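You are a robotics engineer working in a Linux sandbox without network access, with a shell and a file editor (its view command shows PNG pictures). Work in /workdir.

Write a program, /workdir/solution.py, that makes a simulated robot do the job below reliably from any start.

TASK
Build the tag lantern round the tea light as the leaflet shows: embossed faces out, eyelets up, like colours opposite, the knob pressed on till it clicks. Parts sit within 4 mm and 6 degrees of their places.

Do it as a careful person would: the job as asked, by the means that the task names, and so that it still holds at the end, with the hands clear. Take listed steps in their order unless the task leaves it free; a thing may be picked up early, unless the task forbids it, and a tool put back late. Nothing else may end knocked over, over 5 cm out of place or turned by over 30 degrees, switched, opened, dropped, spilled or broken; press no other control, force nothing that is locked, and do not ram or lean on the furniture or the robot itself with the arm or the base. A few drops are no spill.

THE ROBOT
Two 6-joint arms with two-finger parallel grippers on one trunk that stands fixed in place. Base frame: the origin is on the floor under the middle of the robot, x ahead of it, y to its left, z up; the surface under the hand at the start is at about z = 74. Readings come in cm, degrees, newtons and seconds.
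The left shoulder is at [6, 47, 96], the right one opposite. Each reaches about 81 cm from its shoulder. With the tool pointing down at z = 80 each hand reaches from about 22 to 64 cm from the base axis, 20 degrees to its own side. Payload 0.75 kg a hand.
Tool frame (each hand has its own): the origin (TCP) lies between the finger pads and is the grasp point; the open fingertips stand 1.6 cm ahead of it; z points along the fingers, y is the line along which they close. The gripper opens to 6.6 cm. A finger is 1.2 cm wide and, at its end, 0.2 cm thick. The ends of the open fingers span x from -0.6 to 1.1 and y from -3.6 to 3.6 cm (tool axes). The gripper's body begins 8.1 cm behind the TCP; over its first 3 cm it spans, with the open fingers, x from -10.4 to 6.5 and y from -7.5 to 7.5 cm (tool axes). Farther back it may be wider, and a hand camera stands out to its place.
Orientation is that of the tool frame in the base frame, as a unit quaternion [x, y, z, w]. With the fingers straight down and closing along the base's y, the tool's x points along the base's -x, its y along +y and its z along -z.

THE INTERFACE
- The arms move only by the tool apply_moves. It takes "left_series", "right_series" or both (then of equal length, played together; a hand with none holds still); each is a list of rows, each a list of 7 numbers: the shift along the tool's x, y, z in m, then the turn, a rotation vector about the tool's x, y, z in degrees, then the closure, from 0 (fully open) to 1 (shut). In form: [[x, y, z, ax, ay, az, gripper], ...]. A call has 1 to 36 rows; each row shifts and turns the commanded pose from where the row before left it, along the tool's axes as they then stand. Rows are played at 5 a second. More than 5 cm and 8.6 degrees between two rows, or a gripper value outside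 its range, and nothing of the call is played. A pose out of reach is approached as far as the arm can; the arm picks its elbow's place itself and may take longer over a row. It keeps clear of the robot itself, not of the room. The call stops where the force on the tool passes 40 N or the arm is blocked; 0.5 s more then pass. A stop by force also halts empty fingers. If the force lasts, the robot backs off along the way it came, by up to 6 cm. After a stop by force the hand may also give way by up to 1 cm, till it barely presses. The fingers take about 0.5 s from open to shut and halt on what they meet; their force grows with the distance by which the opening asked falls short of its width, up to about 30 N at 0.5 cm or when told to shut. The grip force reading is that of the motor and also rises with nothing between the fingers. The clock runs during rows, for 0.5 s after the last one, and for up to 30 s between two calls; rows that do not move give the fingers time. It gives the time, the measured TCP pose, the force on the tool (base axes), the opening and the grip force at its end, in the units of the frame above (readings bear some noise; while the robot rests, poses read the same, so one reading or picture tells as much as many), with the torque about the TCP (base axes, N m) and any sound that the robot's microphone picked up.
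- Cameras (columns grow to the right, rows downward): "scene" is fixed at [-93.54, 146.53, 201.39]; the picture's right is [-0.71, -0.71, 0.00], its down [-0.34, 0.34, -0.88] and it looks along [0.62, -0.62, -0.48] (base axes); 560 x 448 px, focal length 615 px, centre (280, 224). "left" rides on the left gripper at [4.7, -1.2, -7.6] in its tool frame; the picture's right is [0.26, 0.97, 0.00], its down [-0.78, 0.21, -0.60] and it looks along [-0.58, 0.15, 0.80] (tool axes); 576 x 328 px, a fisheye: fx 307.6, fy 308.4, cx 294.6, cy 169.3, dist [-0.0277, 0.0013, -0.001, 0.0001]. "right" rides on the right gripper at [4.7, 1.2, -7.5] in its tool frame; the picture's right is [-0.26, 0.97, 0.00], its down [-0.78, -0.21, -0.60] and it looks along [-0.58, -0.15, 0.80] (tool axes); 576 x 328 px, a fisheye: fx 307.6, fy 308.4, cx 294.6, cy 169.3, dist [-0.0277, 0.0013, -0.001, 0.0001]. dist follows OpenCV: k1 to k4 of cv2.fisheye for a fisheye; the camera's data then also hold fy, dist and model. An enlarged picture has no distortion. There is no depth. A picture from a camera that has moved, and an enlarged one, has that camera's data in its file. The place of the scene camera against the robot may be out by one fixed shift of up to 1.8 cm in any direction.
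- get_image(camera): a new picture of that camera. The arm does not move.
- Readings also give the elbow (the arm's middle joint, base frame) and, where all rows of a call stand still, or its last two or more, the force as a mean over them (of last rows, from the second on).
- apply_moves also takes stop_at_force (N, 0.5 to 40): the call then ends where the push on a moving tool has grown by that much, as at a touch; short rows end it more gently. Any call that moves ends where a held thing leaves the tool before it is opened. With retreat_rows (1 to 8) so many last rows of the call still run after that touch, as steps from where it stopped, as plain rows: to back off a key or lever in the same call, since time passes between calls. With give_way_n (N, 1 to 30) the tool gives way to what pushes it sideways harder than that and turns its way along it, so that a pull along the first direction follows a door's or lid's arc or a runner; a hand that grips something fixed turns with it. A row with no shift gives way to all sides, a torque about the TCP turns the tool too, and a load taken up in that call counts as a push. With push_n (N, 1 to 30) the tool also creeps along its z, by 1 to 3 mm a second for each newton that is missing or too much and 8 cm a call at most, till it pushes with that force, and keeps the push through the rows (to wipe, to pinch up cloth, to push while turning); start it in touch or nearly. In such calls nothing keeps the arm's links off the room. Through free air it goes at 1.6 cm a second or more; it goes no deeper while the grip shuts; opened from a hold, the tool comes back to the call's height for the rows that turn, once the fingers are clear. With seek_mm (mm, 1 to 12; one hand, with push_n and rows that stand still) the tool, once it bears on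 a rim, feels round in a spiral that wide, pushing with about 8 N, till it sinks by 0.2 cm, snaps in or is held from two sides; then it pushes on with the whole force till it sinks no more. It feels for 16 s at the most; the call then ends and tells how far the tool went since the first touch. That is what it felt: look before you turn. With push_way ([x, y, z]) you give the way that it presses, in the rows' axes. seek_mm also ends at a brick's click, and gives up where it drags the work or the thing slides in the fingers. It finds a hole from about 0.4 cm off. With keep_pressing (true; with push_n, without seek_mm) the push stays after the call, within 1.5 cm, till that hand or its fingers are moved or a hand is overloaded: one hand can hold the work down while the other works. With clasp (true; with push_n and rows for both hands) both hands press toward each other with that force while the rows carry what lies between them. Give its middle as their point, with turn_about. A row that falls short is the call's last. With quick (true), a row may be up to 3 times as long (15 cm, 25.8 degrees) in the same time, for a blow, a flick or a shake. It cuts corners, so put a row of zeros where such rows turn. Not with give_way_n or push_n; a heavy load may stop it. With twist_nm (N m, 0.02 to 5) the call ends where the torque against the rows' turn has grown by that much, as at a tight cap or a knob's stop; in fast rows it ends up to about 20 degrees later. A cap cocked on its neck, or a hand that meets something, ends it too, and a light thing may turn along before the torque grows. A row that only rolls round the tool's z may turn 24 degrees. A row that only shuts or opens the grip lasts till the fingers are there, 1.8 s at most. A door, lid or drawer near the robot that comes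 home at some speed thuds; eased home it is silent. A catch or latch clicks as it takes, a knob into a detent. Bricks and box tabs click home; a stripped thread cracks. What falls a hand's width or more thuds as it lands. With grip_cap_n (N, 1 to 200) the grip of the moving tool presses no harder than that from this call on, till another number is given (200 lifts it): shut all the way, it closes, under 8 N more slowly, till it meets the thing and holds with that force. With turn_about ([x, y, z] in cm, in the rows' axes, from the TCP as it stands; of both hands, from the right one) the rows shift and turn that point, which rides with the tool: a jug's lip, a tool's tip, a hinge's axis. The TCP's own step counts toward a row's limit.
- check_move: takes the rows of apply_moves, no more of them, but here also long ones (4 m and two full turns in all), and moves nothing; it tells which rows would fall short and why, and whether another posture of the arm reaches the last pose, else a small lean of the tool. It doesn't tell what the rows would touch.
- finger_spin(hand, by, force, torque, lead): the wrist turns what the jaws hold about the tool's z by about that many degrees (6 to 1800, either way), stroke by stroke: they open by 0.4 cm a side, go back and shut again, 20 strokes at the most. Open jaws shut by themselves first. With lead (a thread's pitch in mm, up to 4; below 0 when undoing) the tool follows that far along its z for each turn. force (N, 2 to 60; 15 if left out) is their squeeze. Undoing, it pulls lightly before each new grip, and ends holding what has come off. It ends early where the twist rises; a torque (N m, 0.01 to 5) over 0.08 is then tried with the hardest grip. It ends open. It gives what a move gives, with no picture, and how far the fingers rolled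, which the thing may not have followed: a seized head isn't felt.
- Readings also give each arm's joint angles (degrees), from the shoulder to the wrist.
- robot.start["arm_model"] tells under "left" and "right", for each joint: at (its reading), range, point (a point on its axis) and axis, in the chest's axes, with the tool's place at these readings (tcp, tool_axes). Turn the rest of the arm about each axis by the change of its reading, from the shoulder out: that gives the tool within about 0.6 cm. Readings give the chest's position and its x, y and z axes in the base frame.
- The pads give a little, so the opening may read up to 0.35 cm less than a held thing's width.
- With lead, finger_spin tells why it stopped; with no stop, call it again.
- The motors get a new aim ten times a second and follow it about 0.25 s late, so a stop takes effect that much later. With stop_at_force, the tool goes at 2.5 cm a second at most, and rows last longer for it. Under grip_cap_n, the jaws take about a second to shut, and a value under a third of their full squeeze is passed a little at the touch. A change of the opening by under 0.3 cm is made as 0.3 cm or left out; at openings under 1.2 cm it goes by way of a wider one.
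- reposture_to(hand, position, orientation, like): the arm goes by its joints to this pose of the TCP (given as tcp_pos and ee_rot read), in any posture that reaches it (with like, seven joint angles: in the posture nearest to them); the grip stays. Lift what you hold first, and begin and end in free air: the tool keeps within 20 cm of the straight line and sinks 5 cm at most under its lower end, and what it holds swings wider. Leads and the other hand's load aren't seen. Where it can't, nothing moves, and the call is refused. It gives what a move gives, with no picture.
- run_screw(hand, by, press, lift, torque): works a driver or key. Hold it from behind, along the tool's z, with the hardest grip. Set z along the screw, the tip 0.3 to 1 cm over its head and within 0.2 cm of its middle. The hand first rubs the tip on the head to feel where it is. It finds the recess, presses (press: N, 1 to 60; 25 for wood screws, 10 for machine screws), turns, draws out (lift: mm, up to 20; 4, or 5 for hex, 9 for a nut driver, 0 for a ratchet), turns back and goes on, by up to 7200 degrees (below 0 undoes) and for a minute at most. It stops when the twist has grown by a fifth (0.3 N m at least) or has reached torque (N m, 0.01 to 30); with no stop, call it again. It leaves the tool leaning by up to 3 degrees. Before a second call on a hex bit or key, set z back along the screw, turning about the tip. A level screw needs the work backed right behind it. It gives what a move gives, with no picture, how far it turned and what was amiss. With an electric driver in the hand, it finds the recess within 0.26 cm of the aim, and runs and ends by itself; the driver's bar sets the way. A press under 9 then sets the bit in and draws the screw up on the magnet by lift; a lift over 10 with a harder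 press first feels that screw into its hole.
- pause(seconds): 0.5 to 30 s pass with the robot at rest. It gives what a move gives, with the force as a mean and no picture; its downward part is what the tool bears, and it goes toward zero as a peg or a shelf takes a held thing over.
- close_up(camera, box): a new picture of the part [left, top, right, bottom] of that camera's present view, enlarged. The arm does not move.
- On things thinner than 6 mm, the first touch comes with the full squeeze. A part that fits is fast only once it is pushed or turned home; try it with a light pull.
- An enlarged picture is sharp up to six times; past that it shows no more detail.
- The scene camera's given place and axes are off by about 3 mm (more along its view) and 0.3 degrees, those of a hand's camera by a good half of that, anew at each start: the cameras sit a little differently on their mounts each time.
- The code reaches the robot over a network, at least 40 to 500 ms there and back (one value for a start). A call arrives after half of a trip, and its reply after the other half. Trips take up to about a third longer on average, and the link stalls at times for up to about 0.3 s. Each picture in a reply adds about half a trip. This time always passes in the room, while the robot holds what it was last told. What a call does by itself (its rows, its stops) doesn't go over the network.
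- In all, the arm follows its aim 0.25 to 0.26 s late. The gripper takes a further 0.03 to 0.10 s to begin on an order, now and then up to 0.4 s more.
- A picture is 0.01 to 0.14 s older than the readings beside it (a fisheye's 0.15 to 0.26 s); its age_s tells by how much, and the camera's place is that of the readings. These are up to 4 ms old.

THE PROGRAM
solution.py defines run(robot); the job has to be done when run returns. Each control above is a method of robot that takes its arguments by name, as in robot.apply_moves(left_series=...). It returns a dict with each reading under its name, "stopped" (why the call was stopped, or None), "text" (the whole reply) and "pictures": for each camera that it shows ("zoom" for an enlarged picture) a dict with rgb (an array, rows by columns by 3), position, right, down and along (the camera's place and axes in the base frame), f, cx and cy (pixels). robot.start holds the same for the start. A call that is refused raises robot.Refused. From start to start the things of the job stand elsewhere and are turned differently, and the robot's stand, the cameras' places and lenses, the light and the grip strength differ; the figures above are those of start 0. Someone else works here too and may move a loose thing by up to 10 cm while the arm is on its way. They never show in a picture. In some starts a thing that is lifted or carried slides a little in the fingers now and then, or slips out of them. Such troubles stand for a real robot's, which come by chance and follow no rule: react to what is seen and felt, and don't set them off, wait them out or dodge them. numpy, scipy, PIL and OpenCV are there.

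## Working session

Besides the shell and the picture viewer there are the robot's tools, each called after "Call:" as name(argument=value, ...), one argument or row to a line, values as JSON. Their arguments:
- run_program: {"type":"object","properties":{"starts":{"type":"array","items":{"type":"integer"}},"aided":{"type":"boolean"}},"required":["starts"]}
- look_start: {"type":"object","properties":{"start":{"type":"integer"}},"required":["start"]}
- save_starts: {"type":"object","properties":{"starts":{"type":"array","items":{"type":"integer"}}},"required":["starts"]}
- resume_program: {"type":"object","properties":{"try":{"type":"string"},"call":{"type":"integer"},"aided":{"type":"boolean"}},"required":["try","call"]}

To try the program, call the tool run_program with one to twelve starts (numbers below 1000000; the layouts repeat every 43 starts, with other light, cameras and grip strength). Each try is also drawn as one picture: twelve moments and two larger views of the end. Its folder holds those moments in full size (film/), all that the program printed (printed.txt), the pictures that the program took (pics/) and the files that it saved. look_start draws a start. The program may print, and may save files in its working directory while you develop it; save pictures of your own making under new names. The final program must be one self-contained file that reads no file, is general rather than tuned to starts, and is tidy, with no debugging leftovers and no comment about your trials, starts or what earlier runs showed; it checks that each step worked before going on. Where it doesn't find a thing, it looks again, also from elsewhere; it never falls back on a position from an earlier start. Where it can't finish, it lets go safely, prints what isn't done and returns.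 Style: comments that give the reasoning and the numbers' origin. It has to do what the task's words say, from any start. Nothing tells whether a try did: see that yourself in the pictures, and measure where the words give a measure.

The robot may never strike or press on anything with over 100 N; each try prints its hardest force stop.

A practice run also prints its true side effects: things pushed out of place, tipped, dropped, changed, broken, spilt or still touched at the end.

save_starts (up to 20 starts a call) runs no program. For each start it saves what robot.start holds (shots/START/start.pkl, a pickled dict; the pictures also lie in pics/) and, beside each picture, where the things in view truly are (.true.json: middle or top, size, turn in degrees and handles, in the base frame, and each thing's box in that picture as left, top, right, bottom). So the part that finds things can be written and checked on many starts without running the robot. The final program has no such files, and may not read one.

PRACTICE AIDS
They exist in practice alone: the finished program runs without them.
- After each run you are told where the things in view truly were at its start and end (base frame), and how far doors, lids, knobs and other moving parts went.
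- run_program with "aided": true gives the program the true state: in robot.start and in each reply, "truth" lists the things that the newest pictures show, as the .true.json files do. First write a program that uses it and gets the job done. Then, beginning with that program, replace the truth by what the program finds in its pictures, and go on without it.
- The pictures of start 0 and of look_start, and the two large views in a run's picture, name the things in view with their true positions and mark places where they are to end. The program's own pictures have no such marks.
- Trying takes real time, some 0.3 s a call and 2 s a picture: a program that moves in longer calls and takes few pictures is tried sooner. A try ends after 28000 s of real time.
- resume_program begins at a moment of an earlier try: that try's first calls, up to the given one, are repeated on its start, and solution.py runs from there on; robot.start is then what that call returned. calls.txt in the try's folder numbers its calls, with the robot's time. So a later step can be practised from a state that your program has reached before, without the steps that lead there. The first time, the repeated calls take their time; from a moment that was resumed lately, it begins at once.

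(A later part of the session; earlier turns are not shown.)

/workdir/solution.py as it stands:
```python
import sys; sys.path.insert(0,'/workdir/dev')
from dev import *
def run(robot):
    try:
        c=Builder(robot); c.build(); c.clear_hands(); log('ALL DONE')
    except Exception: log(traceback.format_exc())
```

```bash
cd /workdir; f(){ awk "/== checkpoint $2/{f=1} /== checkpoint $3/{f=0} f" runs/033_start$1/log.txt | grep -E "plan|measure|touchy|confirm|side|RECOVER|support" | sed -E 's/^ *([0-9]+) +[0-9]+s +/\1 /; s/ x \[[^]]*\]//g; s/ +/ /g; s/tops.*//' | cut -c1-175 | head -$4; }; f 25 03 04 30; echo; f 23 02 03 16; echo; f 17 10 11 12
```

```text
155 plan left post pick lean 20 toward -7 seat lean 20 toward -81 [ 32.5 -10.72 74.6 ] tilt 0 q [ 31. 39. 82. -14. 39. 29.] [ 66. 55. 51. 4. 53. -21.]
156 plan left post pick lean 20 toward -7 seat lean 20 toward -81 [ 32.5 -10.72 74.6 ] tilt 0 q [ 31. 39. 82. -14. 39. 29.] [ 66. 55. 51. 4. 53. -21.]
166 touchy line miss [-0.28 -0.04 -0.19 -0.28 0.22 0.15] F [0.4, -0.9, -4.8] 
172 side 0.90 foot at [35.16 -7.18 75.1 ] yaw 9 tilt 0.0 | err [ 0.36 0.72 -0. ] yaw 1 true tilt 0
174 measure rel [ 0.36 -0. 1.09] [-0.1 0.3 -0.3] sup [0.95, 0.91, 0.77] pads [-0.08 0.02 -0.03] [ 0.2 -0.5 0.1] 
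177 side 0.89 foot at [35.11 -7.19 75.1 ] yaw 9 tilt 0.0 | err [ 0.31 0.71 -0. ] yaw 1 true tilt 0
179 measure rel [ 0.17 -0.28 0.24] [-8.1 6.9 -0.4] sup [0.91, 0.9, 0.81] pads [-0.07 0.03 0.02] [ 0.3 -0.1 0.1] 
184 touchy line miss [ 0.24 -0.51 1.78 -1.6 -0.71 -0.14] F [-4.1, 9.2, 9.3] 
185 touchy line miss [ 0.15 -0.12 -0.1 0.03 -0.28 0.17] F [2.8, -5.7, -3.7] 
187 side 0.89 foot at [35.13 -7.46 75.1 ] yaw 10 tilt 0.0 | err [ 0.23 0.84 -0. ] yaw 1 true tilt 0
189 measure rel [-0.21 -0.17 0.53] [-0.9 0.7 -1.2] sup [0.93, 0.89, 0.76] pads [-0.1 0.03 -0.02] [0.3 1. 0. ] 
192 side 0.88 foot at [35.12 -7.45 75.1 ] yaw 10 tilt 0.0 | err [ 0.22 0.85 -0. ] yaw 1 true tilt 0
194 measure rel [-0.32 -0.38 0.38] [-8.2 7.8 -0.3] sup [0.94, 0.87, 0.84] pads [-0.09 0.03 -0. ] [0.2 0.9 0. ] 
203 touchy line miss [ 0.23 -0.46 1.79 -1.53 -0.72 -0.22] F [-5.4, 11.7, 9.3] 
204 touchy line miss [-0. 0.08 -0.27 0.42 -0.05 -0.1 ] F [-0.3, -2.1, -3.7] 
206 side 0.90 foot at [35.1 -7.58 75.1 ] yaw 11 tilt 0.0 | err [ 0.2 0.92 -0. ] yaw 1 true tilt 0
208 measure rel [ 0. -0.15 0.39] [-0.6 -1. -1.2] sup [0.91, 0.91, 0.78] pads [-0.1 0.02 -0.02] [0.4 3.2 0.3] 
211 side 0.88 foot at [35.1 -7.57 75.1 ] yaw 11 tilt 0.0 | err [ 0.2 0.93 -0. ] yaw 1 true tilt 0
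213 measure rel [-0.09 -0.39 0.36] [-8.4 7.5 -0.2] sup [0.92, 0.88, 0.86] pads [-0.13 0.03 0. ] [0.3 3.4 0. ] 
215 touchy line miss [ 0.24 -0.58 1.86 -1.55 -0.61 -0.19] F [-5.1, 10.8, 9.6] 
216 touchy line miss [ 0.1 -0.01 -0.07 0.51 -0.08 0.06] F [0.7, 0.4, -2.8] 
218 side 0.90 foot at [35.15 -7.77 75.1 ] yaw 12 tilt 0.0 | err [ 0.25 1.13 -0. ] yaw 1 true tilt 0
220 measure rel [-0.14 -0.2 0.51] [-0.7 -0.3 -1.3] sup [0.93, 0.9, 0.78] pads [-0.15 0.02 -0.01] [0.3 5.1 0.2] 
223 side 0.88 foot at [35.15 -7.76 75.1 ] yaw 12 tilt 0.0 | err [ 0.25 1.14 -0. ] yaw 1 true tilt 0
225 measure rel [-0.2 -0.29 0.46] [-7.9 7.7 -0.2] sup [0.92, 0.91, 0.82] pads [-0.15 0.03 0. ] [0.3 5.1 0.1] 
234 touchy line miss [ 0.14 -0.6 1.78 -1.51 -0.71 -0.35] F [-4.7, 9.1, 9.3] 
235 touchy line miss [ 0.07 0.01 -0.23 0.26 -0.02 0.05] F [1.1, -3.1, -3.7] 
237 side 0.86 foot at [35.19 -7.98 75.1 ] yaw 13 tilt 0.0 | err [ 0.29 1.32 -0. ] yaw 1 true tilt 0
239 measure rel [-0.08 -0.12 0.38] [-0.7 0.1 -1.5] sup [0.86, 0.91, 0.76] pads [-0.15 0.02 0. ] [0.3 6.2 0.3] 
242 side 0.85 foot at [35.19 -7.98 75.1 ] yaw 13 tilt 0.0 | err [ 0.29 1.32 -0. ] yaw 1 true tilt 0

138 plan left post pick lean 20 toward 0 seat lean 20 toward -81 [39.34 -7.31 74.6 ] tilt 0 q [ 49. 19. 118. -22. 34. 73.] [ 54. 57. 48. 17. 58. -30.]
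139 plan left post pick lean 20 toward 0 seat lean 20 toward -81 [39.34 -7.31 74.6 ] tilt 0 q [ 49. 19. 118. -22. 34. 73.] [ 54. 57. 48. 17. 58. -30.]
148 touchy line miss [ 0.01 0.1 0.12 -0.17 -0.11 0.36] F [-0.2, 0.6, -3.4] 
154 side 0.95 foot at [35.6 -4.67 75.1 ] yaw 9 tilt 0.0 | err [0.2 0.53 0. ] yaw -0 true tilt 0
156 measure rel [0.04 0.01 0.82] [-0.2 -1. -0.3] sup [0.96, 0.83] pads [ 0.11 -0.08 0.08] [-0. 0.2 0.5] 
159 side 0.93 foot at [35.62 -4.64 75.1 ] yaw 9 tilt 0.0 | err [0.22 0.56 0. ] yaw -0 true tilt 0
161 measure rel [ 0. -0.2 -0.05] [-8. 7.3 -0.6] sup [0.95, 0.8] pads [ 0.12 -0.08 0.13] [0.1 0.5 0.6] 
166 touchy line miss [ 0.17 -0.5 1.79 -1.49 -0.72 0.28] F [-7.5, 10.4, 8.4] 
167 touchy line miss [ 0.02 0.01 -0.21 0.06 0.27 0.38] F [4.1, -4.8, -3.3] 
169 side 0.94 foot at [35.7 -4.64 75.1 ] yaw 9 tilt 0.0 | err [0.2 0.66 0. ] yaw 0 true tilt 0
171 measure rel [-0.55 -0.02 0.69] [-0.4 0.3 1. ] sup [0.94, 0.66] pads [ 0.08 -0.08 0.1 ] [0.4 2. 0.2] 
174 side 0.87 foot at [35.72 -4.64 75.1 ] yaw 9 tilt 0.0 | err [0.32 0.66 0. ] yaw 0 true tilt 0
176 measure rel [ 0.03 -0.19 -0.02] [-7.5 7.6 -0.4] sup [0.91, 0.77] pads [ 0.15 -0.08 0.19] [0.4 1.9 0.4] 
185 touchy line miss [ 0.1 -0.66 1.71 -1.77 -0.78 0.19] F [-6.9, 9.5, 7.3] 
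186 touchy line miss [ 0.08 0.12 -0.26 0.43 -0.1 0.05] F [0.8, -0.1, -3.7] 
188 side 0.93 foot at [35.74 -4.59 75.1 ] yaw 9 tilt 0.0 | err [0.34 0.61 0. ] yaw 0 true tilt 0

535 plan left frame pick lean 26 toward -71 seat lean 15 toward 12 [35.52 -6.49 87.2 ] tilt 0 q [ 9. 27. 118. 46. 31. -93.] [ 67. 49. 45. -18. 82. 79.]
546 touchy line miss [-0.25 0.1 -0.34 0.19 0.61 -0.34] F [0.7, -0.2, -5.1] 
553 !! RECOVER frame Lost("the foot isn't where it should be") ['fit:206', 'place:228', 'insert:293', 'measure:297', 'side_views:286']
553 support [ 0.12 405. ]
554 touchy line miss [-0.07 0. -0.44 0.19 0.39 -0.47] F [-4.5, 10.8, -3.5] 
559 plan left frame pick lean 2 toward -36 seat lean 15 toward 12 [35.62 -6.47 87.2 ] tilt 0 q [ 17. -19. 109. -2. 87. -4.] [ 67. 49. 45. -18. 82. 80.]
564 side 0.65 foot at [35.66 -6.43 75.1 ] yaw 12 tilt 0.0 | err [ 0.16 0.27 -0. ] yaw -0 true tilt 0
566 measure rel [ 0.24 -0.25 0.09] [ 0.2 -0.2 -0.3] sup [0.82, 0.84, 0.83, 0.81, 0.82, 0.83] pads [0.07 0.02 0.53] [ 0.8 0.3 -0.2] 
568 touchy line miss [ 0.06 -0.09 0.05 0.04 0.02 -0.79] F [-1.8, 1.3, 0.4] 
570 side 0.83 foot at [35.66 -6.48 75.1 ] yaw 12 tilt 0.0 | err [ 0.16 0.22 -0. ] yaw -0 true tilt 0
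572 measure rel [ 0.04 -0.01 0.31] [-0.2 0.5 0.1] sup [1.0, 0.85, 0.82, 0.88, 0.88, 0.84] pads [0.07 0.02 0.56] [ 1. 0.2 -0.2] 
594 touchy line miss [ 0.01 -0.03 0.18 -0.26 -0.04 -0.14] F [2.0, -5.1, 1.8] 
```

```bash
cd /workdir && ls && wc -l src/*.py && cat dev/make.sh && cat src/p00_head.py src/p80_run.py
```

```text
dev
j.png
log.txt
mont.py
pics
runs
shots
solution.py
src
src_026
src_031
start0
    10 src/p00_head.py
   121 src/p10_geometry.py
    75 src/p15_colours.py
   231 src/p20_shapes.py
   263 src/p30_vision.py
   302 src/p40_arm.py
   179 src/p50_cell.py
   240 src/p55_survey.py
   337 src/p60_job.py
   378 src/p70_build.py
    10 src/p80_run.py
  2146 total
#!/bin/bash
cat /workdir/src/p*.py > /workdir/solution.py; cd /workdir; python -m py_compile solution.py && wc -l solution.py; rm -rf __pycache__
"""Builds the tag lantern round the tea light, in the leaflet's order: foot, tea light, four posts,
two pink tags, two teal tags, frame, roof, knob.

The fits are tight (0.6 mm for a tag) and the arms are soft, with readings that are some millimetres
and degrees off. So nothing rests on a reading alone: edge models of the parts are laid on enlarged
pictures, one hand carries a part while the other watches it, and only the last millimetres are gone
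blind. The left hand sets tea light, posts and frame; the right hand sets tags, roof and knob.

Sizes of parts, boards and hands are measured from pictures, unless the robot's data give them.
"""


def run(robot):
    builder = Builder(robot)
    try:
        builder.build()
        print("The lantern is built.")
    except Trouble as trouble:
        print(f"Stopped: {trouble}. Not done: {', '.join(builder.undone())}.")
    builder.clear_hands()
```

```bash
cd /workdir && cat src/p70_build.py
```

```text
# ======================================================================================
# Building the lantern.
# ======================================================================================

# How a part goes in. `low` are its points that enter first and `depth` is how far they go below the
# rim; it counts as in once it is within `slack` of that. The other hand watches at `slant` from the
# vertical. Afterwards the part has `play` (cm and degrees, as a body's doubt) in its seat.
Joint = collections.namedtuple("Joint", "grips low depth slack slant play")
TAG_JOINT = Joint(tag_grips, box_corners((0,), (-2.7, 2.7), (0,)), POST_LENGTH - SOCKET_DEPTH, 0.45, 55,
                  (0.04, 0.06, 0.02, 0.4, 0.3, 0.5))
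JOINTS = {
    TEA_LIGHT: Joint(tea_light_grips, circle(1.9, 0, sides=4), RECESS_DEPTH, 0.33, 60, (0.05, 0.05, 0.02, 0.3, 0.3, 0)),
    POST: Joint(post_grips, square(0.8, 0), SOCKET_DEPTH, 0.7, 58, (0.02, 0.02, 0.02, 0.5, 0.5, 0.7)),
    PINK_TAG: TAG_JOINT,
    TEAL_TAG: TAG_JOINT,
    FRAME: Joint(frame_grips, np.array(CORNERS), PIN_LENGTH, 0.35, 70, (0.15, 0.15, 0.03, 0.3, 0.3, 1.0)),
    ROOF: Joint(roof_grips, square(2.1, -SPIGOT_DEPTH), SPIGOT_DEPTH, 0.4, 70, (0.15, 0.15, 0.03, 0.3, 0.3, 1.5)),
    KNOB: Joint(knob_grips, np.array([[0, 0, -1.1]]), PIN_LENGTH, 0.4, 75, (0.03, 0.03, 0.1, 0.5, 0.5, 0)),
}

# These go in by one corner: drawn in, it finds the hole even when 2 mm off, and pushed to the wall
# it guides the rest. Waypoints are (that corner's height over the rim, inset, tilt).
FUNNELS = {
    TEA_LIGHT: [(0.3, 0.15, 10), (-0.18, 0.15, 10), (-0.2, -0.1, 10), (-0.45, -0.1, 2), (-0.7, 0, 0)],
    POST: [(0.3, 0.25, 8), (-0.25, 0.25, 8), (-0.3, -0.1, 8), (-0.6, -0.12, 5), (-1.1, -0.12, 1), (-1.9, -0.1, 0)],
    ROOF: [(0.3, 0.25, 4), (-0.2, 0.25, 4), (-0.25, -0.1, 4), (-0.6, -0.1, 1), (-1.25, 0, 0)],
}


class Builder(Hands):
    def build(self):
        self.survey()
        self.bring_foot_near()
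        self.set_tea_light()
        self.set_posts()
        self.set_tags()
        self.set_frame()
        self.set_roof()
        self.set_knob()

    def undone(self):
        parts = [self.tea_light, *self.posts, *self.tags, self.frame, self.roof, self.knob]
        return [part.name for part in parts if part not in self.built] + ["the knob's click"]

    def clear_hands(self):
        """Parks both hands; what one still holds is first laid down on a free spot."""
        for arm in sorted((self.right, self.left), key=lambda arm: arm.held is None):
            for step in (self.put_down, self.park):
                try:
                    step(arm)
                except Trouble as trouble:
                    print(f"Clearing the {arm.side} hand: {trouble}.")

    def building_place(self):
        """Where both arms reach every side of the lantern: near the table's front, a little to the
        right, since the right arm must stand upright over the tags. The way there must be free."""
        foot = self.foot
        others = [(body.shape, body.world) for body in self.things if body is not foot]
        need = min(1.0, self.room([(FOOT, foot.T)], others, -9) - 0.1)
        front = max(35.0, self.table_front + 6)
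        places = [foot.T] + [upright((front + dx, y, foot.at[2]), yaw_of(foot.T) + wrap(yaw - yaw_of(foot.T), 90))
                             for dx, y, yaw in itertools.product((0, 2, 4, 7, 10), range(-7, 5), (-5, 10, 25))]

        def cost(T):
            return (((max(T[0, 3], front) - front) / 2.5) ** 2 + ((T[1, 3] + 6) / 3) ** 2
                    + (wrap(yaw_of(T) - 10, 90) / 15) ** 2 - 0.7 * (T is foot.T))

        for T in sorted(places, key=cost):
            if all(self.room([(FOOT, between(foot.T, T, part))], others, need) >= need for part in np.linspace(1, 0.1, 10)):
                return T
        return foot.T

    def bring_foot_near(self):
        foot = self.foot
        for _ in range(5):
            goal = self.building_place()
            if goal is foot.T:
                return
            seats = [(4 * (1 - part), between(foot.T, goal, part)) for part in (1, 0.5)]
            for arm in (self.right, self.left):
                plan = self.plan(arm, foot, foot_grips(), lambda _: seats, 4)
                if plan:
                    break
            else:
                return
            grip, width, seat = plan
            self.park(self.other(arm))
            try:
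                self.take(arm, foot, grip, width)
                arm.line(seat @ grip, step=1.0, free=False)
                self.let_go(arm)
            except Trouble as trouble:
                print(f"foot: {trouble}; looking again")
                arm.held = None
                foot.attach(None)
                self.back_off(arm)
            self.find_lantern(arm)

    def find_lantern(self, arm):
        """Looks where the foot now stands, with all that is built on it; it always lies flat on the table."""
        foot, look = self.foot, LOOKS[FOOT]
        foot.attach(None)
        believed = foot.T = upright([*foot.at[:2], TABLE_Z + FOOT_HEIGHT], yaw_of(foot.T))
        foot.doubt = np.array([1.0, 1.0, 0, 0, 0, 6])
        height = outline(*self.built)[:, 2].max() - foot.at[2]
        round_about = [(make_blocks(((-13, 13), (-13, 13), (-3, height))), believed)]
        for swing in (0, 30, -30):
            azimuth = bearing(foot.at - arm.shoulder) + swing
            self.travel(arm, self.viewpoint(arm, outline(foot), 27 + height / 2, 42, [azimuth], round_about, []))
            overview = self.overview(arm)
            score = patches([overview], look.test, look.width, [look.height])
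            for place in [foot.at[:2]] + peaks(score * (np.linalg.norm(GRID - foot.at[:2], axis=-1) < 16), 2):
                view, tries = self.picture(arm, outline(*self.built) + [*(place - foot.at[:2]), 0], 3), []
                for yaw in (0, 15, -15, 30, -30, 45):
                    foot.T = upright([*place, believed[2, 3]], yaw_of(believed) + yaw)
                    tries.append((Fit([view], self.landmarks, [foot]).search(1.3).run().support()[0], foot.T))
                foot.T, hand = max(tries, key=lambda tried: tried[0])[1], arm.hand.T
                share, count = Fit([view], self.landmarks, [foot, arm.hand]).run().support()
                if share * ramp(count, 20, 60) > ENOUGH_SUPPORT:
                    foot.T = foot.T @ upright((0, 0, 0), -90 * round(wrap(yaw_of(foot.T) - yaw_of(believed)) / 90))
                    return
                foot.T, arm.hand.T = believed, hand
        raise Lost(foot)

    def set_tea_light(self):
        self.fit(self.left, self.tea_light, self.foot, spun(pose(-RECESS_DEPTH * UP), 20), [self.foot])

    def set_posts(self):
        """The far sockets come first, so that no post stands in the hand's way."""
        shoulder = self.left.shoulder
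        sockets = sorted(CORNERS, key=lambda corner: -np.linalg.norm(apply(self.foot.T, corner) - shoulder))
        for corner in sockets:
            seats = spun(pose(corner - SOCKET_DEPTH * UP), 90)
            # Posts that were stood aside go first. One that is far off may suit only a nearer socket.
            spare = sorted((post for post in self.posts if post not in self.built),
                           key=lambda post: (post.parent is not None, post.at[1]))
            post = next((post for post in spare if self.plan_fitting(self.left, post, self.foot, seats)), spare[0])
            self.fit(self.left, post, self.foot, seats, [self.foot])

    def set_tags(self):
        """Pink first, as in the leaflet. The second of a colour goes opposite the first."""
        sides = [0, 90, 180, 270]
        for kind in (PINK_TAG, TEAL_TAG):
            allowed = sides
            pair = [tag for tag in self.tags if tag.shape is kind]
            for tag in sorted(pair, key=lambda tag: -np.linalg.norm(tag.at - self.right.shoulder)):
                if tag not in self.built:
                    self.fit(self.right, tag, self.foot, [upright(PITCH * heading(side), side) for side in allowed], self.posts)
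                side = round(yaw_of(tag.T) / 90) % 4 * 90
                sides, allowed = [other for other in sides if other != side], [(side + 180) % 360]

    def set_frame(self):
        self.fit(self.left, self.frame, self.foot, spun(pose((POST_LENGTH - SOCKET_DEPTH) * UP), 90), self.posts)

    def set_roof(self):
        self.fit(self.right, self.roof, self.frame, spun(pose(FRAME_HEIGHT * UP), 90), [self.frame])

    def set_knob(self):
        self.fit(self.right, self.knob, self.roof, spun(pose((CUPOLA_TOP + 1.1) * UP), 30), [self.roof])
        for _ in range(5):
            if self.link.clicked:
                return
            try:
                self.press_knob(self.right)
            except Trouble as trouble:
                print(f"knob: {trouble}; trying again")
                self.back_off(self.right)
        if not self.link.clicked:
            raise Trouble("the knob is on its pin but has not clicked")

    def press_knob(self, arm):
        """With the shut fingertips, since between them it would slide at about the 15 N that it needs.
        The push grows by some 1.5 N a step, until the click or well short of the robot's 40 N limit."""
        knob, top = self.knob, apply(self.knob.world, 1.1 * UP)
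        toward = min(range(-180, 180, 30), key=lambda way: abs(wrap(way - bearing(top - arm.shoulder))))
        self.park(self.other(arm))
        self.travel(arm, tips(top + 3.5 * UP, toward, 0))
        arm.grip(0)
        for height in (1.0, 0.4):
            fit = Fit(self.pictures(arm, outline(knob)), self.landmarks + [knob], [arm.hand]).search(2).run()
            if fit.support(self.roof)[0] < 0.4:
                raise Lost(self.roof)
            arm.correct(arm.hand.T)
            arm.line(tips(top + height * UP, toward, 0))
        arm.settle(tips(top + 0.4 * UP, toward, 0), 0.12)
        arm.line(tips(top - 0.2 * UP, toward, 0), step=0.3, free=False)
        joints = arm.joints()
        for depth in np.arange(0.8, 6.5, 0.3):
            stopped = arm.bear_down(joints, depth)["stopped"]
            slid = np.linalg.norm(difference(arm.pose(), arm.pose(joints))[:2]) > 0.5
            if self.link.clicked or stopped or slid or arm.reading("contact_force")[2] > 33:
                break
        arm.bear_down(arm.joints(), 0)
        arm.line(shifted(arm.pose(), 4 * UP), step=0.8, free=False)

    def fit(self, arm, part, parent, seats, base):
        """Brings a part to one of its `seats`, which are given in the frame of the `parent`."""
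        trouble = None
        for _ in range(12):
            try:
                if trouble:
                    self.recover(arm, part, trouble)
                trouble = None
                if self.place(arm, part, parent, seats, base):
                    return
            except Trouble as new:
                print(f"{part.name}: {new}; trying again")
                trouble = new
        raise Trouble(f"the {part.name} could not be put in its place")

    def place(self, arm, part, parent, seats, base):
        """One go at it, from wherever the part is; tells whether it then sits in its seat."""
        joint, self.link.clicked = JOINTS[part.shape], False
        if part not in self.things:
            self.find(arm, part)
        self.park(self.other(arm))
        plan = self.plan_fitting(arm, part, parent, seats)
        if plan is None:
            self.make_way(arm, part, parent, seats)
            return False
        grip, width, chosen = plan
        seat = Body(inverse(parent.world) @ chosen, parent=parent)
        if not arm.held:
            self.take(arm, part, grip, width)
            self.lift(arm)
        self.insert(arm, joint, seat, [body for body in base if np.linalg.norm((body.at - seat.at)[:2]) < 5])
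        # The fingers centre what they hold, so what it seems to be off their middle is the camera's error.
        arm.mount = pose([0, -0.5 * arm.pads.T[1, 3], 0]) @ arm.mount
        self.let_go(arm, parent)
        if not (self.link.clicked or self.confirm(arm, part, seat)):
            return False
        part.T, part.doubt, self.seats[part] = seat.T, np.array(joint.play, float), seat.T
        self.built.append(part)
        return True

    def plan_fitting(self, arm, part, parent, seats, without=()):
        joint, offers = JOINTS[part.shape], [(0, parent.world @ seat) for seat in seats]
        return self.plan(arm, part, joint.grips(), lambda _: offers, joint.depth + 2, without)

    def make_way(self, arm, part, parent, seats):
        """No grip suits both ends of the way. If spare posts are in the hand's way they are stood
        aside, so that the leaflet's order is kept; else the part itself is laid anew."""
        spare = [post for post in self.posts if post in self.things and post not in self.built + [part]]
        for count in range(1, 0 if arm.held else 4):
            for posts in itertools.combinations(spare, count):
                if self.plan_fitting(arm, part, parent, seats, posts):
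                    return self.lay_anew(self.left, posts[0], [part] + [post for post in spare if post is not posts[0]])
        self.lay_anew(arm, part)

    def recover(self, arm, part, trouble):
        lost = trouble.part if isinstance(trouble, Lost) else None
        if isinstance(trouble, Slipped):
            arm.held, lost = None, part
            arm.lose_command()
            self.link.call("pause", seconds=3)  # it may still roll
        self.back_off(arm)
        if lost is part and not arm.held and part in self.things:
            part.attach(None)
            self.things.remove(part)
        if lost is self.foot:
            self.park(arm)
            self.find_lantern(self.other(arm))

    def aim(self, seat, base):
        """The seat's pose; posts lean a little in their sockets, and what goes on them must follow their tops."""
        posts = [post for post in base if post.shape is POST]
        if not posts:
            return seat.world
        tops = np.array([apply(post.T, POST_LENGTH * UP)[:2] for post in posts]) @ [1, 1j]
        sockets = np.array([PITCH * np.sign(post.T[:2, 3]) for post in posts]) @ [1, 1j]
        shift, yaw = tops.mean() - sockets.mean(), np.angle(np.vdot(sockets - sockets.mean(), tops - tops.mean()))
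        return self.foot.world @ pose(seat.T[:3, 3] + [shift.real, shift.imag, 0], turn([0, 0, yaw / RAD]) @ seat.T[:3, :3])

    def insert(self, arm, joint, seat, base):
        """Measures the held part over its seat and puts it in; after a miss it lifts it and measures anew."""
        part = arm.held
        focus = self.focus(part, seat, joint)
        enter = {"tag": self.slide_in, "frame": self.lower_on, "knob": self.lower_on}.get(part.name, self.ease_in)
        clear = joint.depth + 1.1 + PIN_LENGTH * (part.name == "tag")

        def station(height):
            return arm.carrying(self.aim(seat, base) @ pose(height * UP))

        self.travel(arm, station(clear + 1.3))
        arm.line(station(clear))
        # The watching hand must see what the other can't: a tag's face and edge, and along the line that closes on the knob.
        azimuths = {"tag": yaw_of(seat.world) + np.array([45, 135, -45, -135]),
                    "knob": bearing(station(0)[:3, 1]) + np.array([0, 180])}.get(part.name)
        self.watch(arm, focus, joint.slant, azimuths, [station(h) for h in (0, joint.depth, clear + 3)], [self.foot])
        for _ in range(8):
            self.measure(arm, base, focus)
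            if enter(arm, joint, seat, base, focus):
                return
            arm.line(shifted(arm.pose(), (clear - 0.5 - self.height(part, seat)) * UP), step=0.4, free=False)
        raise Trouble(f"the {part.name} won't go in")

    def height(self, part, seat):
        return part.at[2] - seat.at[2]

    def ease_in(self, arm, joint, seat, base, focus):
        # The corner toward the shoulder goes in first: that tilt brings the wrist nearer.
        part, low = arm.held, min(joint.low.round(6), key=lambda point: np.linalg.norm(apply(seat.world, point) - arm.shoulder))

        def stations():
            return [arm.carrying(entering(seat.world, low, joint.depth + over, *rest)) for over, *rest in FUNNELS[part.shape]]

        arm.line(stations()[0])
        self.measure(arm, base, focus)
        arm.settle(stations()[0], 0.05, point=apply(arm.pads.T @ part.T, low))
        arm.line(*stations()[1:], step=0.25, free=False)
        return self.height(part, seat) < joint.slack

    def pass_rim(self, arm, joint, seat, base, focus, within, depth):
        """Lines the part up over the rim, measures it again from there, and dips it `depth` deep."""
        def rim():
            return self.aim(seat, base) @ pose(joint.depth * UP)

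        arm.line(arm.carrying(shifted(rim(), max(0.4, self.height(arm.held, seat) - joint.depth - 0.5) * UP)))
        arm.line(arm.carrying(shifted(rim(), 0.3 * UP)), free=False)
        self.measure(arm, base, focus)
        self.line_up(arm, rim(), joint.low, within)
        self.dip(arm, self.height(arm.held, seat) - joint.depth + depth)
        return joint.depth - self.height(arm.held, seat) > depth / 2

    def slide_in(self, arm, joint, seat, base, focus):
        """A tag has 0.6 mm to spare across its grooves and 1 mm along. Beside a groove it can still go
        down by splaying the posts, and would wedge 1 cm over the foot. So it is checked 7 cm in: there
        such posts stand 5 mm too far apart at the top, and still have play in their sockets."""
        tag = arm.held
        if not self.pass_rim(arm, joint, seat, base, focus, (0.035, 0.08), 0.8):
            return False
        arm.line(arm.carrying(self.aim(seat, base) @ pose((joint.depth - 2.5) * UP)), step=0.3, free=False)
        arm.line(arm.carrying(seat.world @ pose((joint.depth - 7) * UP)), step=0.5, free=False)
        self.measure(arm, base, focus, pushed=True)
        tops = np.array([apply(inverse(tag.world) @ post.world, (POST_LENGTH - 1) * UP)[:2] for post in base])
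        if np.abs(tops[:, 0]).max() > 0.22 or np.ptp(tops[:, 1]) > 2 * PITCH + 0.27:
            return False
        arm.line(arm.carrying(seat.world @ pose(0.1 * UP)), step=0.4, free=False)
        return self.height(tag, seat) < joint.slack + 0.2

    def lower_on(self, arm, joint, seat, base, focus):
        """The pins' cones find the frame's holes from 2.5 mm off, the knob's from 1.3 mm. A part that
        comes to rest on a tip is nudged a few times, too lightly to shift the lantern."""
        part = arm.held
        self.pass_rim(arm, joint, seat, base, focus, (0.05, 0.05), 0.5)
        for _ in range(5):
            if self.height(part, seat) < joint.depth - 0.25:
                arm.line(arm.carrying(self.aim(seat, base) @ pose(-0.15 * UP)), step=0.25, free=False)
                break
            arm.line(arm.carrying(self.aim(seat, base) @ pose((joint.depth - 0.4) * UP)), free=False)
        return self.height(part, seat) < joint.slack or self.link.clicked

    def focus(self, part, seat, joint):
        """Points round the rim that the part must pass."""
        rim = joint.low[0, 2] + joint.depth
        wide = {"tag": (0.8, 3.9), "frame": (3.9, 3.9), "roof": (4.0, 4.0), "tea light": (2.2, 2.2)}.get(part.name, (1.4, 1.4))
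        return apply(seat.world, box_corners(*[np.linspace(-half, half, int(half) + 2) for half in wide], (rim + 0.05, rim + 2.2)))

    def confirm(self, arm, part, seat):
        """Whether the part, let go, sits in its seat: that explains the pictures as well as any pose
        near by, or else the best pose is within 3 mm and 4 degrees of it."""
        other, points, shares = self.other(arm), outline(part), []
        views = self.side_views(other, points) + self.pictures(arm, points)
        Fit(views, self.landmarks, [arm.hand]).run()
        for T, doubt in ((seat.T, JOINTS[part.shape].play), (part.T, (0.25, 0.25, 0.25, 2.5, 2.5, 2.5))):
            part.T, part.doubt = T, np.array(doubt, float)
            Fit(views, [part], [part]).run()
            shares.append(Fit(views, self.landmarks + [part], [part, arm.hand, other.hand]).polish().support(part)[0])
        if max(shares) < 0.35:
            raise Lost(part)
        # Of a tag in its grooves only the top shows well, so its tilt tells nothing.
        top = pose(TAG_HEIGHT * UP * (part.name == "tag"))
        miss = inverse(seat.world @ top) @ part.world @ top
        miss[2, 3] = max(miss[2, 3], 0)  # it can't have sunk into its seat
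        askew = max(tilt_of(miss) * (part.name != "tag"), abs(yaw_of(miss)) * (part.shape not in (TEA_LIGHT, KNOB)))
        return shares[0] > max(0.6, 0.95 * shares[1]) or (np.linalg.norm(miss[:3, 3]) < 0.3 and askew < 4)
```

```bash
cd /workdir && cat src/p60_job.py
```

```text
# ======================================================================================
# Grips and seats. A grip is the tool's pose in the part's frame.
# ======================================================================================

def tips(at, toward, lean, roll=0.0):
    """The tool's pose with the fingers' ends, 1.6 cm beyond the TCP, at a point."""
    return tool(at, toward, lean, roll) @ pose([0, 0, -1.6])


def low_tips(at, toward, lean):
    """The same for the fingers' lower corners, 0.6 cm beside their middles."""
    return tips(at + 0.6 * np.sin(lean * RAD) * UP, toward, lean)


def foot_grips():
    """One finger in the recess, the other against a side or, if need be, a corner."""
    for side, lean, way in itertools.product(range(0, 360, 45), (0, 15, 30, 40), (90, -90)):
        outside = 5.0 if side % 90 == 0 else 7.0
        middle = heading(side) * (outside + 1.9) / 2 - (RECESS_DEPTH - 0.05) * UP
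        yield (lean / 40) ** 2 + (side % 90 > 0), low_tips(middle, side + way, lean), outside - 1.9


def tea_light_grips():
    for toward, lean in itertools.product(range(0, 360, 20), (0, 15, 30, 45)):
        yield abs(lean - 15) / 40, low_tips(1.05 * UP, toward, lean), 3.8


def post_grips():
    """The more the hand leans, the lower it must grip for its camera to see the post's lower end."""
    for toward, (lean, height) in itertools.product(range(0, 360, 90), ((10, 8.5), (20, 6.2), (30, 4.7), (40, 3.7))):
        yield abs(lean - 20) / 40, tool(height * UP, toward, lean), 1.6


def tag_grips():
    """By the faces, near the top, so that the fingers end between the posts."""
    for toward, lean, roll in itertools.product((90, -90), (0, 10, 20, 30), (0, 180)):
        if lean or not roll:
            yield lean / 30, tips((TAG_HEIGHT - 2.3) * UP + heading(toward) * lean / 40, toward, lean, roll), 0.2


def frame_grips():
    """Across one of the four bars."""
    for side, lean, way in itertools.product(range(0, 360, 90), (0, 15, 30, 40), (90, -90)):
        middle = 3.35 * heading(side) + heading(side + way) * lean / 60 + 0.25 * UP
        yield abs(lean - 15) / 50, low_tips(middle, side + way, lean), 2.3


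def roof_grips():
    """By the cupola."""
    for toward, lean in itertools.product(range(0, 360, 90), (0, 10, 20, 30, 40)):
        yield lean / 50, low_tips(2.2 * UP, toward, lean), 2.85


def knob_grips(leans=(0, 10, 20, 30)):
    """Across the ball, square to its axis; the fingers end 0.5 cm past its middle."""
    for toward, lean in itertools.product(range(0, 360, 30), leans):
        yield abs(wrap(lean, 180)) / 30, tips(0.2 * UP, toward, lean) @ pose([0, 0, 0.5]), 2.0


def resting(shape, R, spot):
    """The pose of a shape that is turned by R and lies on the ground with its middle over a spot."""
    middle, corners = R @ (shape.low + shape.high) / 2, shape.corners @ R.T
    return pose(spot - np.r_[middle[:2], corners[:, 2].min()], R)


def any_lean(grips, leans):
    """Grips at any of these leans, all at the same cost."""
    return lambda: ((0, *rest) for _, *rest in grips(leans))


# For laying a part down anew: its grips, and the tilts at which it may be let go, with their costs.
TURNING = {KNOB: (any_lean(knob_grips, range(-170, 181, 10)), {0: 0, 10: 0.5, 90: 5, 100: 5.5}),
           POST: (post_grips, {0: 0}), TEA_LIGHT: (tea_light_grips, {0: 0}),
           FRAME: (frame_grips, {0: 0}), ROOF: (roof_grips, {0: 0})}


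def entering(seat, low, height, inset=0.0, tilt=0.0):
    """A part's pose on the way to its seat. Its point `low` is `height` above its place and drawn
    `inset` toward the middle, and the part is tilted so that this point goes in first."""
    outward = np.sign(low) * [1, 1, 0]
    return seat @ pose(low - inset * outward + height * UP, turn(np.cross(UP, outward) * tilt)) @ pose(-low)


def spun(T, step):
    return [T @ upright((0, 0, 0), yaw) for yaw in range(0, 360, step)]


def in_view(arm, points):
    local = apply(inverse(arm.camera.world), points)
    pixels = project(arm.lens, local)
    return points[(local[:, 2] > 1) & ((pixels > 6) & (pixels < HAND_PICTURE - 6)).all(1)]


def outline(*bodies):
    return np.vstack([apply(body.world, body.shape.dots) for body in bodies])


def open_for(width):
    """Fingers that come at a part leave it 0.9 cm on either side."""
    return round(min(width + 1.8, 6.5), 1)


def stand_off(part, grip, opening):
    """How far behind a grip the open fingers are well clear of the part, though 1 cm out."""
    hand = make_hand(opening)
    return next((back for back in (6, 8, 10) if gap_between(hand, grip @ pose([0, 0, -back]), part.shape, np.eye(4)) > 1.6), 11)


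# ======================================================================================
# Handling: taking a part, measuring it over its seat, letting go.
# ======================================================================================

class Hands(Survey):
    def __init__(self, robot):
        super().__init__(robot)
        self.built, self.seats = [self.foot], {}

    @property
    def landmarks(self):
        """What gives the lantern's place best: tags mirror their surroundings, and hide the tea light."""
        return [body for body in self.built if body.shape in (FOOT, POST, FRAME, ROOF)]

    def plan(self, arm, part, grips, seats, rise, without=()):
        """The grip, its width and the seat that suit best, or None. `seats` gives (cost, pose)
        pairs for a grip, and the part must come from `rise` above its seat."""
        obstacles = self.obstacles(arm, [part, *without])

        def options():
            for cost, grip, width in [(0, inverse(arm.pads.T @ part.T), arm.reading("opening"))] if arm.held else grips:
                T, opening, shut = part.world @ grip, open_for(width), round(width, 1)
                taking = [] if arm.held else [(T, opening), (shifted(T, 4 * UP), shut),
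                                              (T @ pose([0, 0, -stand_off(part, grip, opening)]), opening)]
                if taking and (T[2, 2] > -0.3 or not self.choose(arm, [(0, taking, True)], obstacles)):
                    continue
                for more, seat in seats(grip):
                    T, loose = seat @ grip, round(min(width + 1.2, 6.5), 1)
                    if T[2, 2] < -0.3:
                        leaving = [(T, loose), (T @ pose([0, 0, -5]), loose), (shifted(T, rise * UP), shut)]
                        yield cost + more, taking + leaving, grip, width, seat

        return self.choose(arm, options(), obstacles)

    def take(self, arm, part, grip, width):
        """Comes at a part along the fingers, looking twice on the way, and shuts them on it."""
        arm.grip(open_for(width))
        far = stand_off(part, grip, open_for(width))
        # A tag hardly shows edge-on, so the first look at it is from before its face.
        aside = 4.0 * part.world[:3, 0] * (part.name == "tag")
        self.travel(arm, shifted(part.world @ grip @ pose([0, 0, -far]), aside))
        on_board = part.parent is not None and part.parent.name == "board"
        views, free = [], [part, part.parent] if on_board else [part]
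        part.doubt = np.array([0.05, 0.05, 0.02, 0.7, 0.7, 1.5] if on_board else [0.3, 0.3, 0.15, 2, 2, 3])
        for way, enough in (((far, far - 3.5), 0.35), ((0,), 0.2)):
            for view in views:  # so short a move is read to about 0.5 mm, which joins the views
                view.camera.parent.attach(arm.hand)
                view.camera.parent.doubt = np.array([0.05, 0.05, 0.05, 0.2, 0.2, 0.2])
            views.append(self.picture(arm, in_view(arm, outline(part)), 1.2))
            fit = Fit(views, [part], free + [view.camera.parent for view in views])
            fit.run() if len(views) == 1 else fit.search(0.3).polish()
            if Fit(views[-1:], [part], free).support()[0] < enough:
                raise Lost(part)
            arm.correct(arm.hand.T)
            arm.line(*[part.world @ grip @ pose([0, 0, -back]) for back in way])
        arm.settle(part.world @ grip, 0.1)
        if not width - 0.5 < arm.grip(0) < width + 0.35:
            raise Lost(part)
        arm.hold(part, grip)

    def lift(self, arm):
        """Straight up, until the part is clear of its holder, in which it may rub."""
        part, obstacles = arm.held, self.obstacles(arm)
        rise = next((up for up in range(3, 14) if self.room([(part.shape, shifted(part.world, up * UP))], obstacles) > 0.5), 4)
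        arm.line(shifted(arm.pose(), rise * UP), step=0.8, free=False)
        arm.line(shifted(arm.pose(), UP))

    def let_go(self, arm, parent=None):
        part, arm.held = arm.held, None
        part.attach(parent)
        arm.grip(min(arm.reading("opening") + 1.3, 6.5))
        arm.line(arm.pose() @ pose([0, 0, -5]), step=1.0)

    def back_off(self, arm):
        """Out of whatever the hand was doing: upward with what it holds, else back along the open fingers."""
        if not arm.held:
            arm.grip(min(arm.reading("opening") + 1.5, 6.5))
        arm.line(shifted(arm.pose(), 3 * UP) if arm.held else arm.pose() @ pose([0, 0, -4]), step=1.0, free=False)

    def spare_spots(self, arm, part, radius, shun):
        """Flat and free places to lay a part down, near it and at the arm's easiest reach. A hand
        needs 13 cm to work round the lantern, and round whatever else is to be shunned."""
        disc = Shape().solid(round_stack((radius + 1, 0.3), (radius + 1, 3), sides=12), edges=False)
        obstacles, spots = self.obstacles(arm, [part]), []
        for x, y in itertools.product(np.arange(self.table_front + radius + 4, 60, 3), range(-47, 44, 3)):
            heights = {self.ground(point) for point in circle(radius + 1, 0, (x, y), 8)}
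            spot = np.array([x, y, max(heights)])
            if len(heights) == 1 and self.room([(disc, pose(spot))], obstacles, 0.1) > 0.1:
                crowding = sum(max(0, 13 + radius + 4 * (body is self.foot) - np.linalg.norm((spot - body.at)[:2]))
                               for body in (self.foot, *shun))
                reach = abs(np.linalg.norm((spot - arm.shoulder)[:2]) - 42)
                spots.append((np.linalg.norm(spot - part.at) / 3 + reach + 3 * crowding, spot))
        return [spot for _, spot in sorted(spots, key=lambda rated: rated[0])[:8]]

    def lay_anew(self, user, part, shun=()):
        """Lays a part where and how the arm that is to use it takes it more easily: upright if it will
        stand so, else lying with its lower end away from the shoulder, since a hand leans best that way."""
        if part.shape not in TURNING:
            raise Trouble(f"no grip on the {part.name} is free and within reach")
        grips, tilts = TURNING[part.shape]
        if part.shape is KNOB and not user.held:  # it is round, so any grip whose closing line is level will do
            part.T = pose(part.at, turn([0, 0, bearing(part.T[:3, 2])]) @ turn([0, tilt_of(part.T), 0]))
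        size = part.shape.high - part.shape.low
        spots = {tilt: self.spare_spots(user, part, np.linalg.norm(size if tilt else size[:2]) / 2, shun) for tilt in tilts}

        def seats(grip):
            level = turn([0, 0, 90 - bearing(grip[:3, 1])])
            for (tilt, cost), yaw, way in itertools.product(tilts.items(), range(0, 360, 30), (1, -1)):
                R = turn([0, 0, yaw]) @ turn([0, way * tilt, 0]) @ level
                for rank, spot in enumerate(spots[tilt] if tilt or way > 0 else []):
                    astray = abs(wrap(bearing(-R[:, 2]) - bearing(spot - user.shoulder))) * (tilt > 45)
                    yield cost + astray / 20 + rank / 20, resting(part.shape, R, spot)

        for arm in [user] if user.held else [user, self.other(user)]:
            plan = self.plan(arm, part, grips(), seats, 3)
            if plan:
                break
        else:
            raise Trouble(f"no grip on the {part.name} is free and within reach")
        grip, width, seat = plan
        self.park(self.other(arm))
        if not arm.held:
            self.take(arm, part, grip, width)
            self.lift(arm)
        self.travel(arm, arm.carrying(shifted(seat, 3 * UP)))
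        arm.line(arm.carrying(shifted(seat, 0.4 * UP)), step=0.6)
        arm.line(arm.carrying(shifted(seat, -0.25 * UP)), step=0.25, free=False)
        self.let_go(arm)
        if tilt_of(seat) < 1:
            part.T = upright([*part.at[:2], seat[2, 3]], yaw_of(part.T))
        elif not self.inspect(arm, part, part.middle[:2]):
            raise Lost(part)

    def put_down(self, arm):
        """Sets a held part down just as it is held, on a free spot if there's a way to one."""
        part = arm.held
        if part is None:
            return
        for spot in self.spare_spots(arm, part, np.linalg.norm(part.shape.high - part.shape.low) / 2, []):
            seat = resting(part.shape, part.world[:3, :3], spot)
            try:
                self.travel(arm, arm.carrying(shifted(seat, 3 * UP)))
            except Trouble:
                continue
            arm.line(arm.carrying(seat), step=0.4, free=False)
            break
        self.let_go(arm)

    def pictures(self, arm, focus):
        """Two enlarged pictures: the focus with what surrounds it, and the focus alone."""
        wide = outline(*self.built, *[arm.held for arm in (self.left, self.right) if arm.held])
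        wide = np.vstack([focus, wide[np.linalg.norm(wide - focus.mean(0), axis=1) < 9]])
        return [self.picture(arm, points) for points in (in_view(arm, wide), in_view(arm, focus)) if len(points) > 1]

    def watch(self, arm, focus, slant, azimuths, stations, clear):
        """Sends the other hand to look at the focus, out of the way of this one's `stations`."""
        other = self.other(arm)
        extra = [body for T in stations for body in arm.bodies(arm.reach(T))]
        sight = [(body.shape, body.world) for body in self.things if body not in clear] + arm.bodies()[:2]
        self.travel(other, self.viewpoint(other, focus, 20, slant, azimuths, extra, sight))

    def side_views(self, other, focus):
        """Pictures by the watching hand, laid on the lantern, which a touch may have shifted a little."""
        views, foot = self.pictures(other, focus), self.foot
        foot.doubt = np.array([0.3, 0.3, 0, 0, 0, 1.2])
        free = [foot, other.hand] + [body for body in (self.frame, self.roof) if body in self.built]
        start, tries = [body.T for body in free], []
        for scale in (1.3, 3, 0.7, 5):
            Fit(views, self.landmarks, free[:2]).search(scale).run()
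            tries.append((Fit(views, self.landmarks, free).polish().support()[0], [body.T for body in free]))
            put(free, start)
            if tries[-1][0] > 0.65:
                break
        share, poses = max(tries, key=lambda tried: tried[0])
        if share < 0.45:
            raise Lost(foot)
        put(free, poses)
        other.correct(other.hand.T)
        return views

    def measure(self, arm, base, focus, pushed=False):
        """Finds the held part against the `base` that is to take it, in the pictures of both hands.

        Posts stand all but straight, unless the part may have `pushed` them aside."""
        held, other, loose = arm.held, self.other(arm), [body for body in base if body is not self.foot]
        put(self.seats, self.seats.values())
        side, own = self.side_views(other, focus), self.pictures(arm, focus)
        views, both = own + side, self.landmarks + [held]
        start = arm.hand.T, arm.pads.T
        for scale in (1, 3):  # the wider search is for a part that has slid in the fingers
            arm.hand.T, arm.pads.T = start
            Fit(own, [held], [arm.pads]).search(scale).search(0.3).polish()
            Fit(views, both, [arm.hand]).search(1.6).search(0.4)
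            Fit(views, [held], [arm.pads]).search(0.7 * scale).polish()
            for body in loose:
                if pushed or body.shape is not POST:
                    Fit(views, [body], [body]).search(3 if pushed else 2).search(1).polish()
            fit = Fit(views, both, [arm.pads, arm.hand, other.hand] + loose).polish((6, 4, 3, 3))
            if fit.support(held)[0] > 0.45:
                arm.correct(arm.hand.T)
                return fit
        arm.hand.T, arm.pads.T = start
        raise Lost(held)

    def line_up(self, arm, goal, points, within):
        """Hovers 3 mm over a pose of the held part, so that a dip of the shoulder alone would bring
        its `points` there `within` so many cm along its x and y. Elbow and wrist stick and then jump
        by 1 or 2 mm: it takes some tries, and while the part goes in they had better rest."""
        grip, middle = arm.pads.T @ arm.held.T, points.mean(0)
        z, point = apply(goal, middle)[2], apply(grip, middle)
        aim = arm.dipped(arm.reach(arm.carrying(goal)), point, z + 0.3)
        rested = False
        for attempt in range(24):
            joints = arm.joints()
            miss = apply(inverse(goal) @ arm.pose(arm.dipped(joints, point, z)) @ grip, points) - points
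            high_enough = 0.1 < apply(arm.pose(), point)[2] - z < 0.6
            good = high_enough and (np.abs(miss[:, :2]) < np.add(within, 0.003 * attempt)).all()
            if good and rested:
                break
            rested = good
            arm.follow([joints if good else np.r_[aim[0], joints[1], aim[2:]] if high_enough else aim])

    def dip(self, arm, depth):
        """Lowers the held part by the shoulder alone."""
        point = (arm.pads.T @ arm.held.T)[:3, 3]
        joints = arm.joints()
        arm.follow([arm.dipped(joints, point, arm.held.at[2] - depth * part) for part in (0.25, 0.5, 0.75, 1)], free=False)
```

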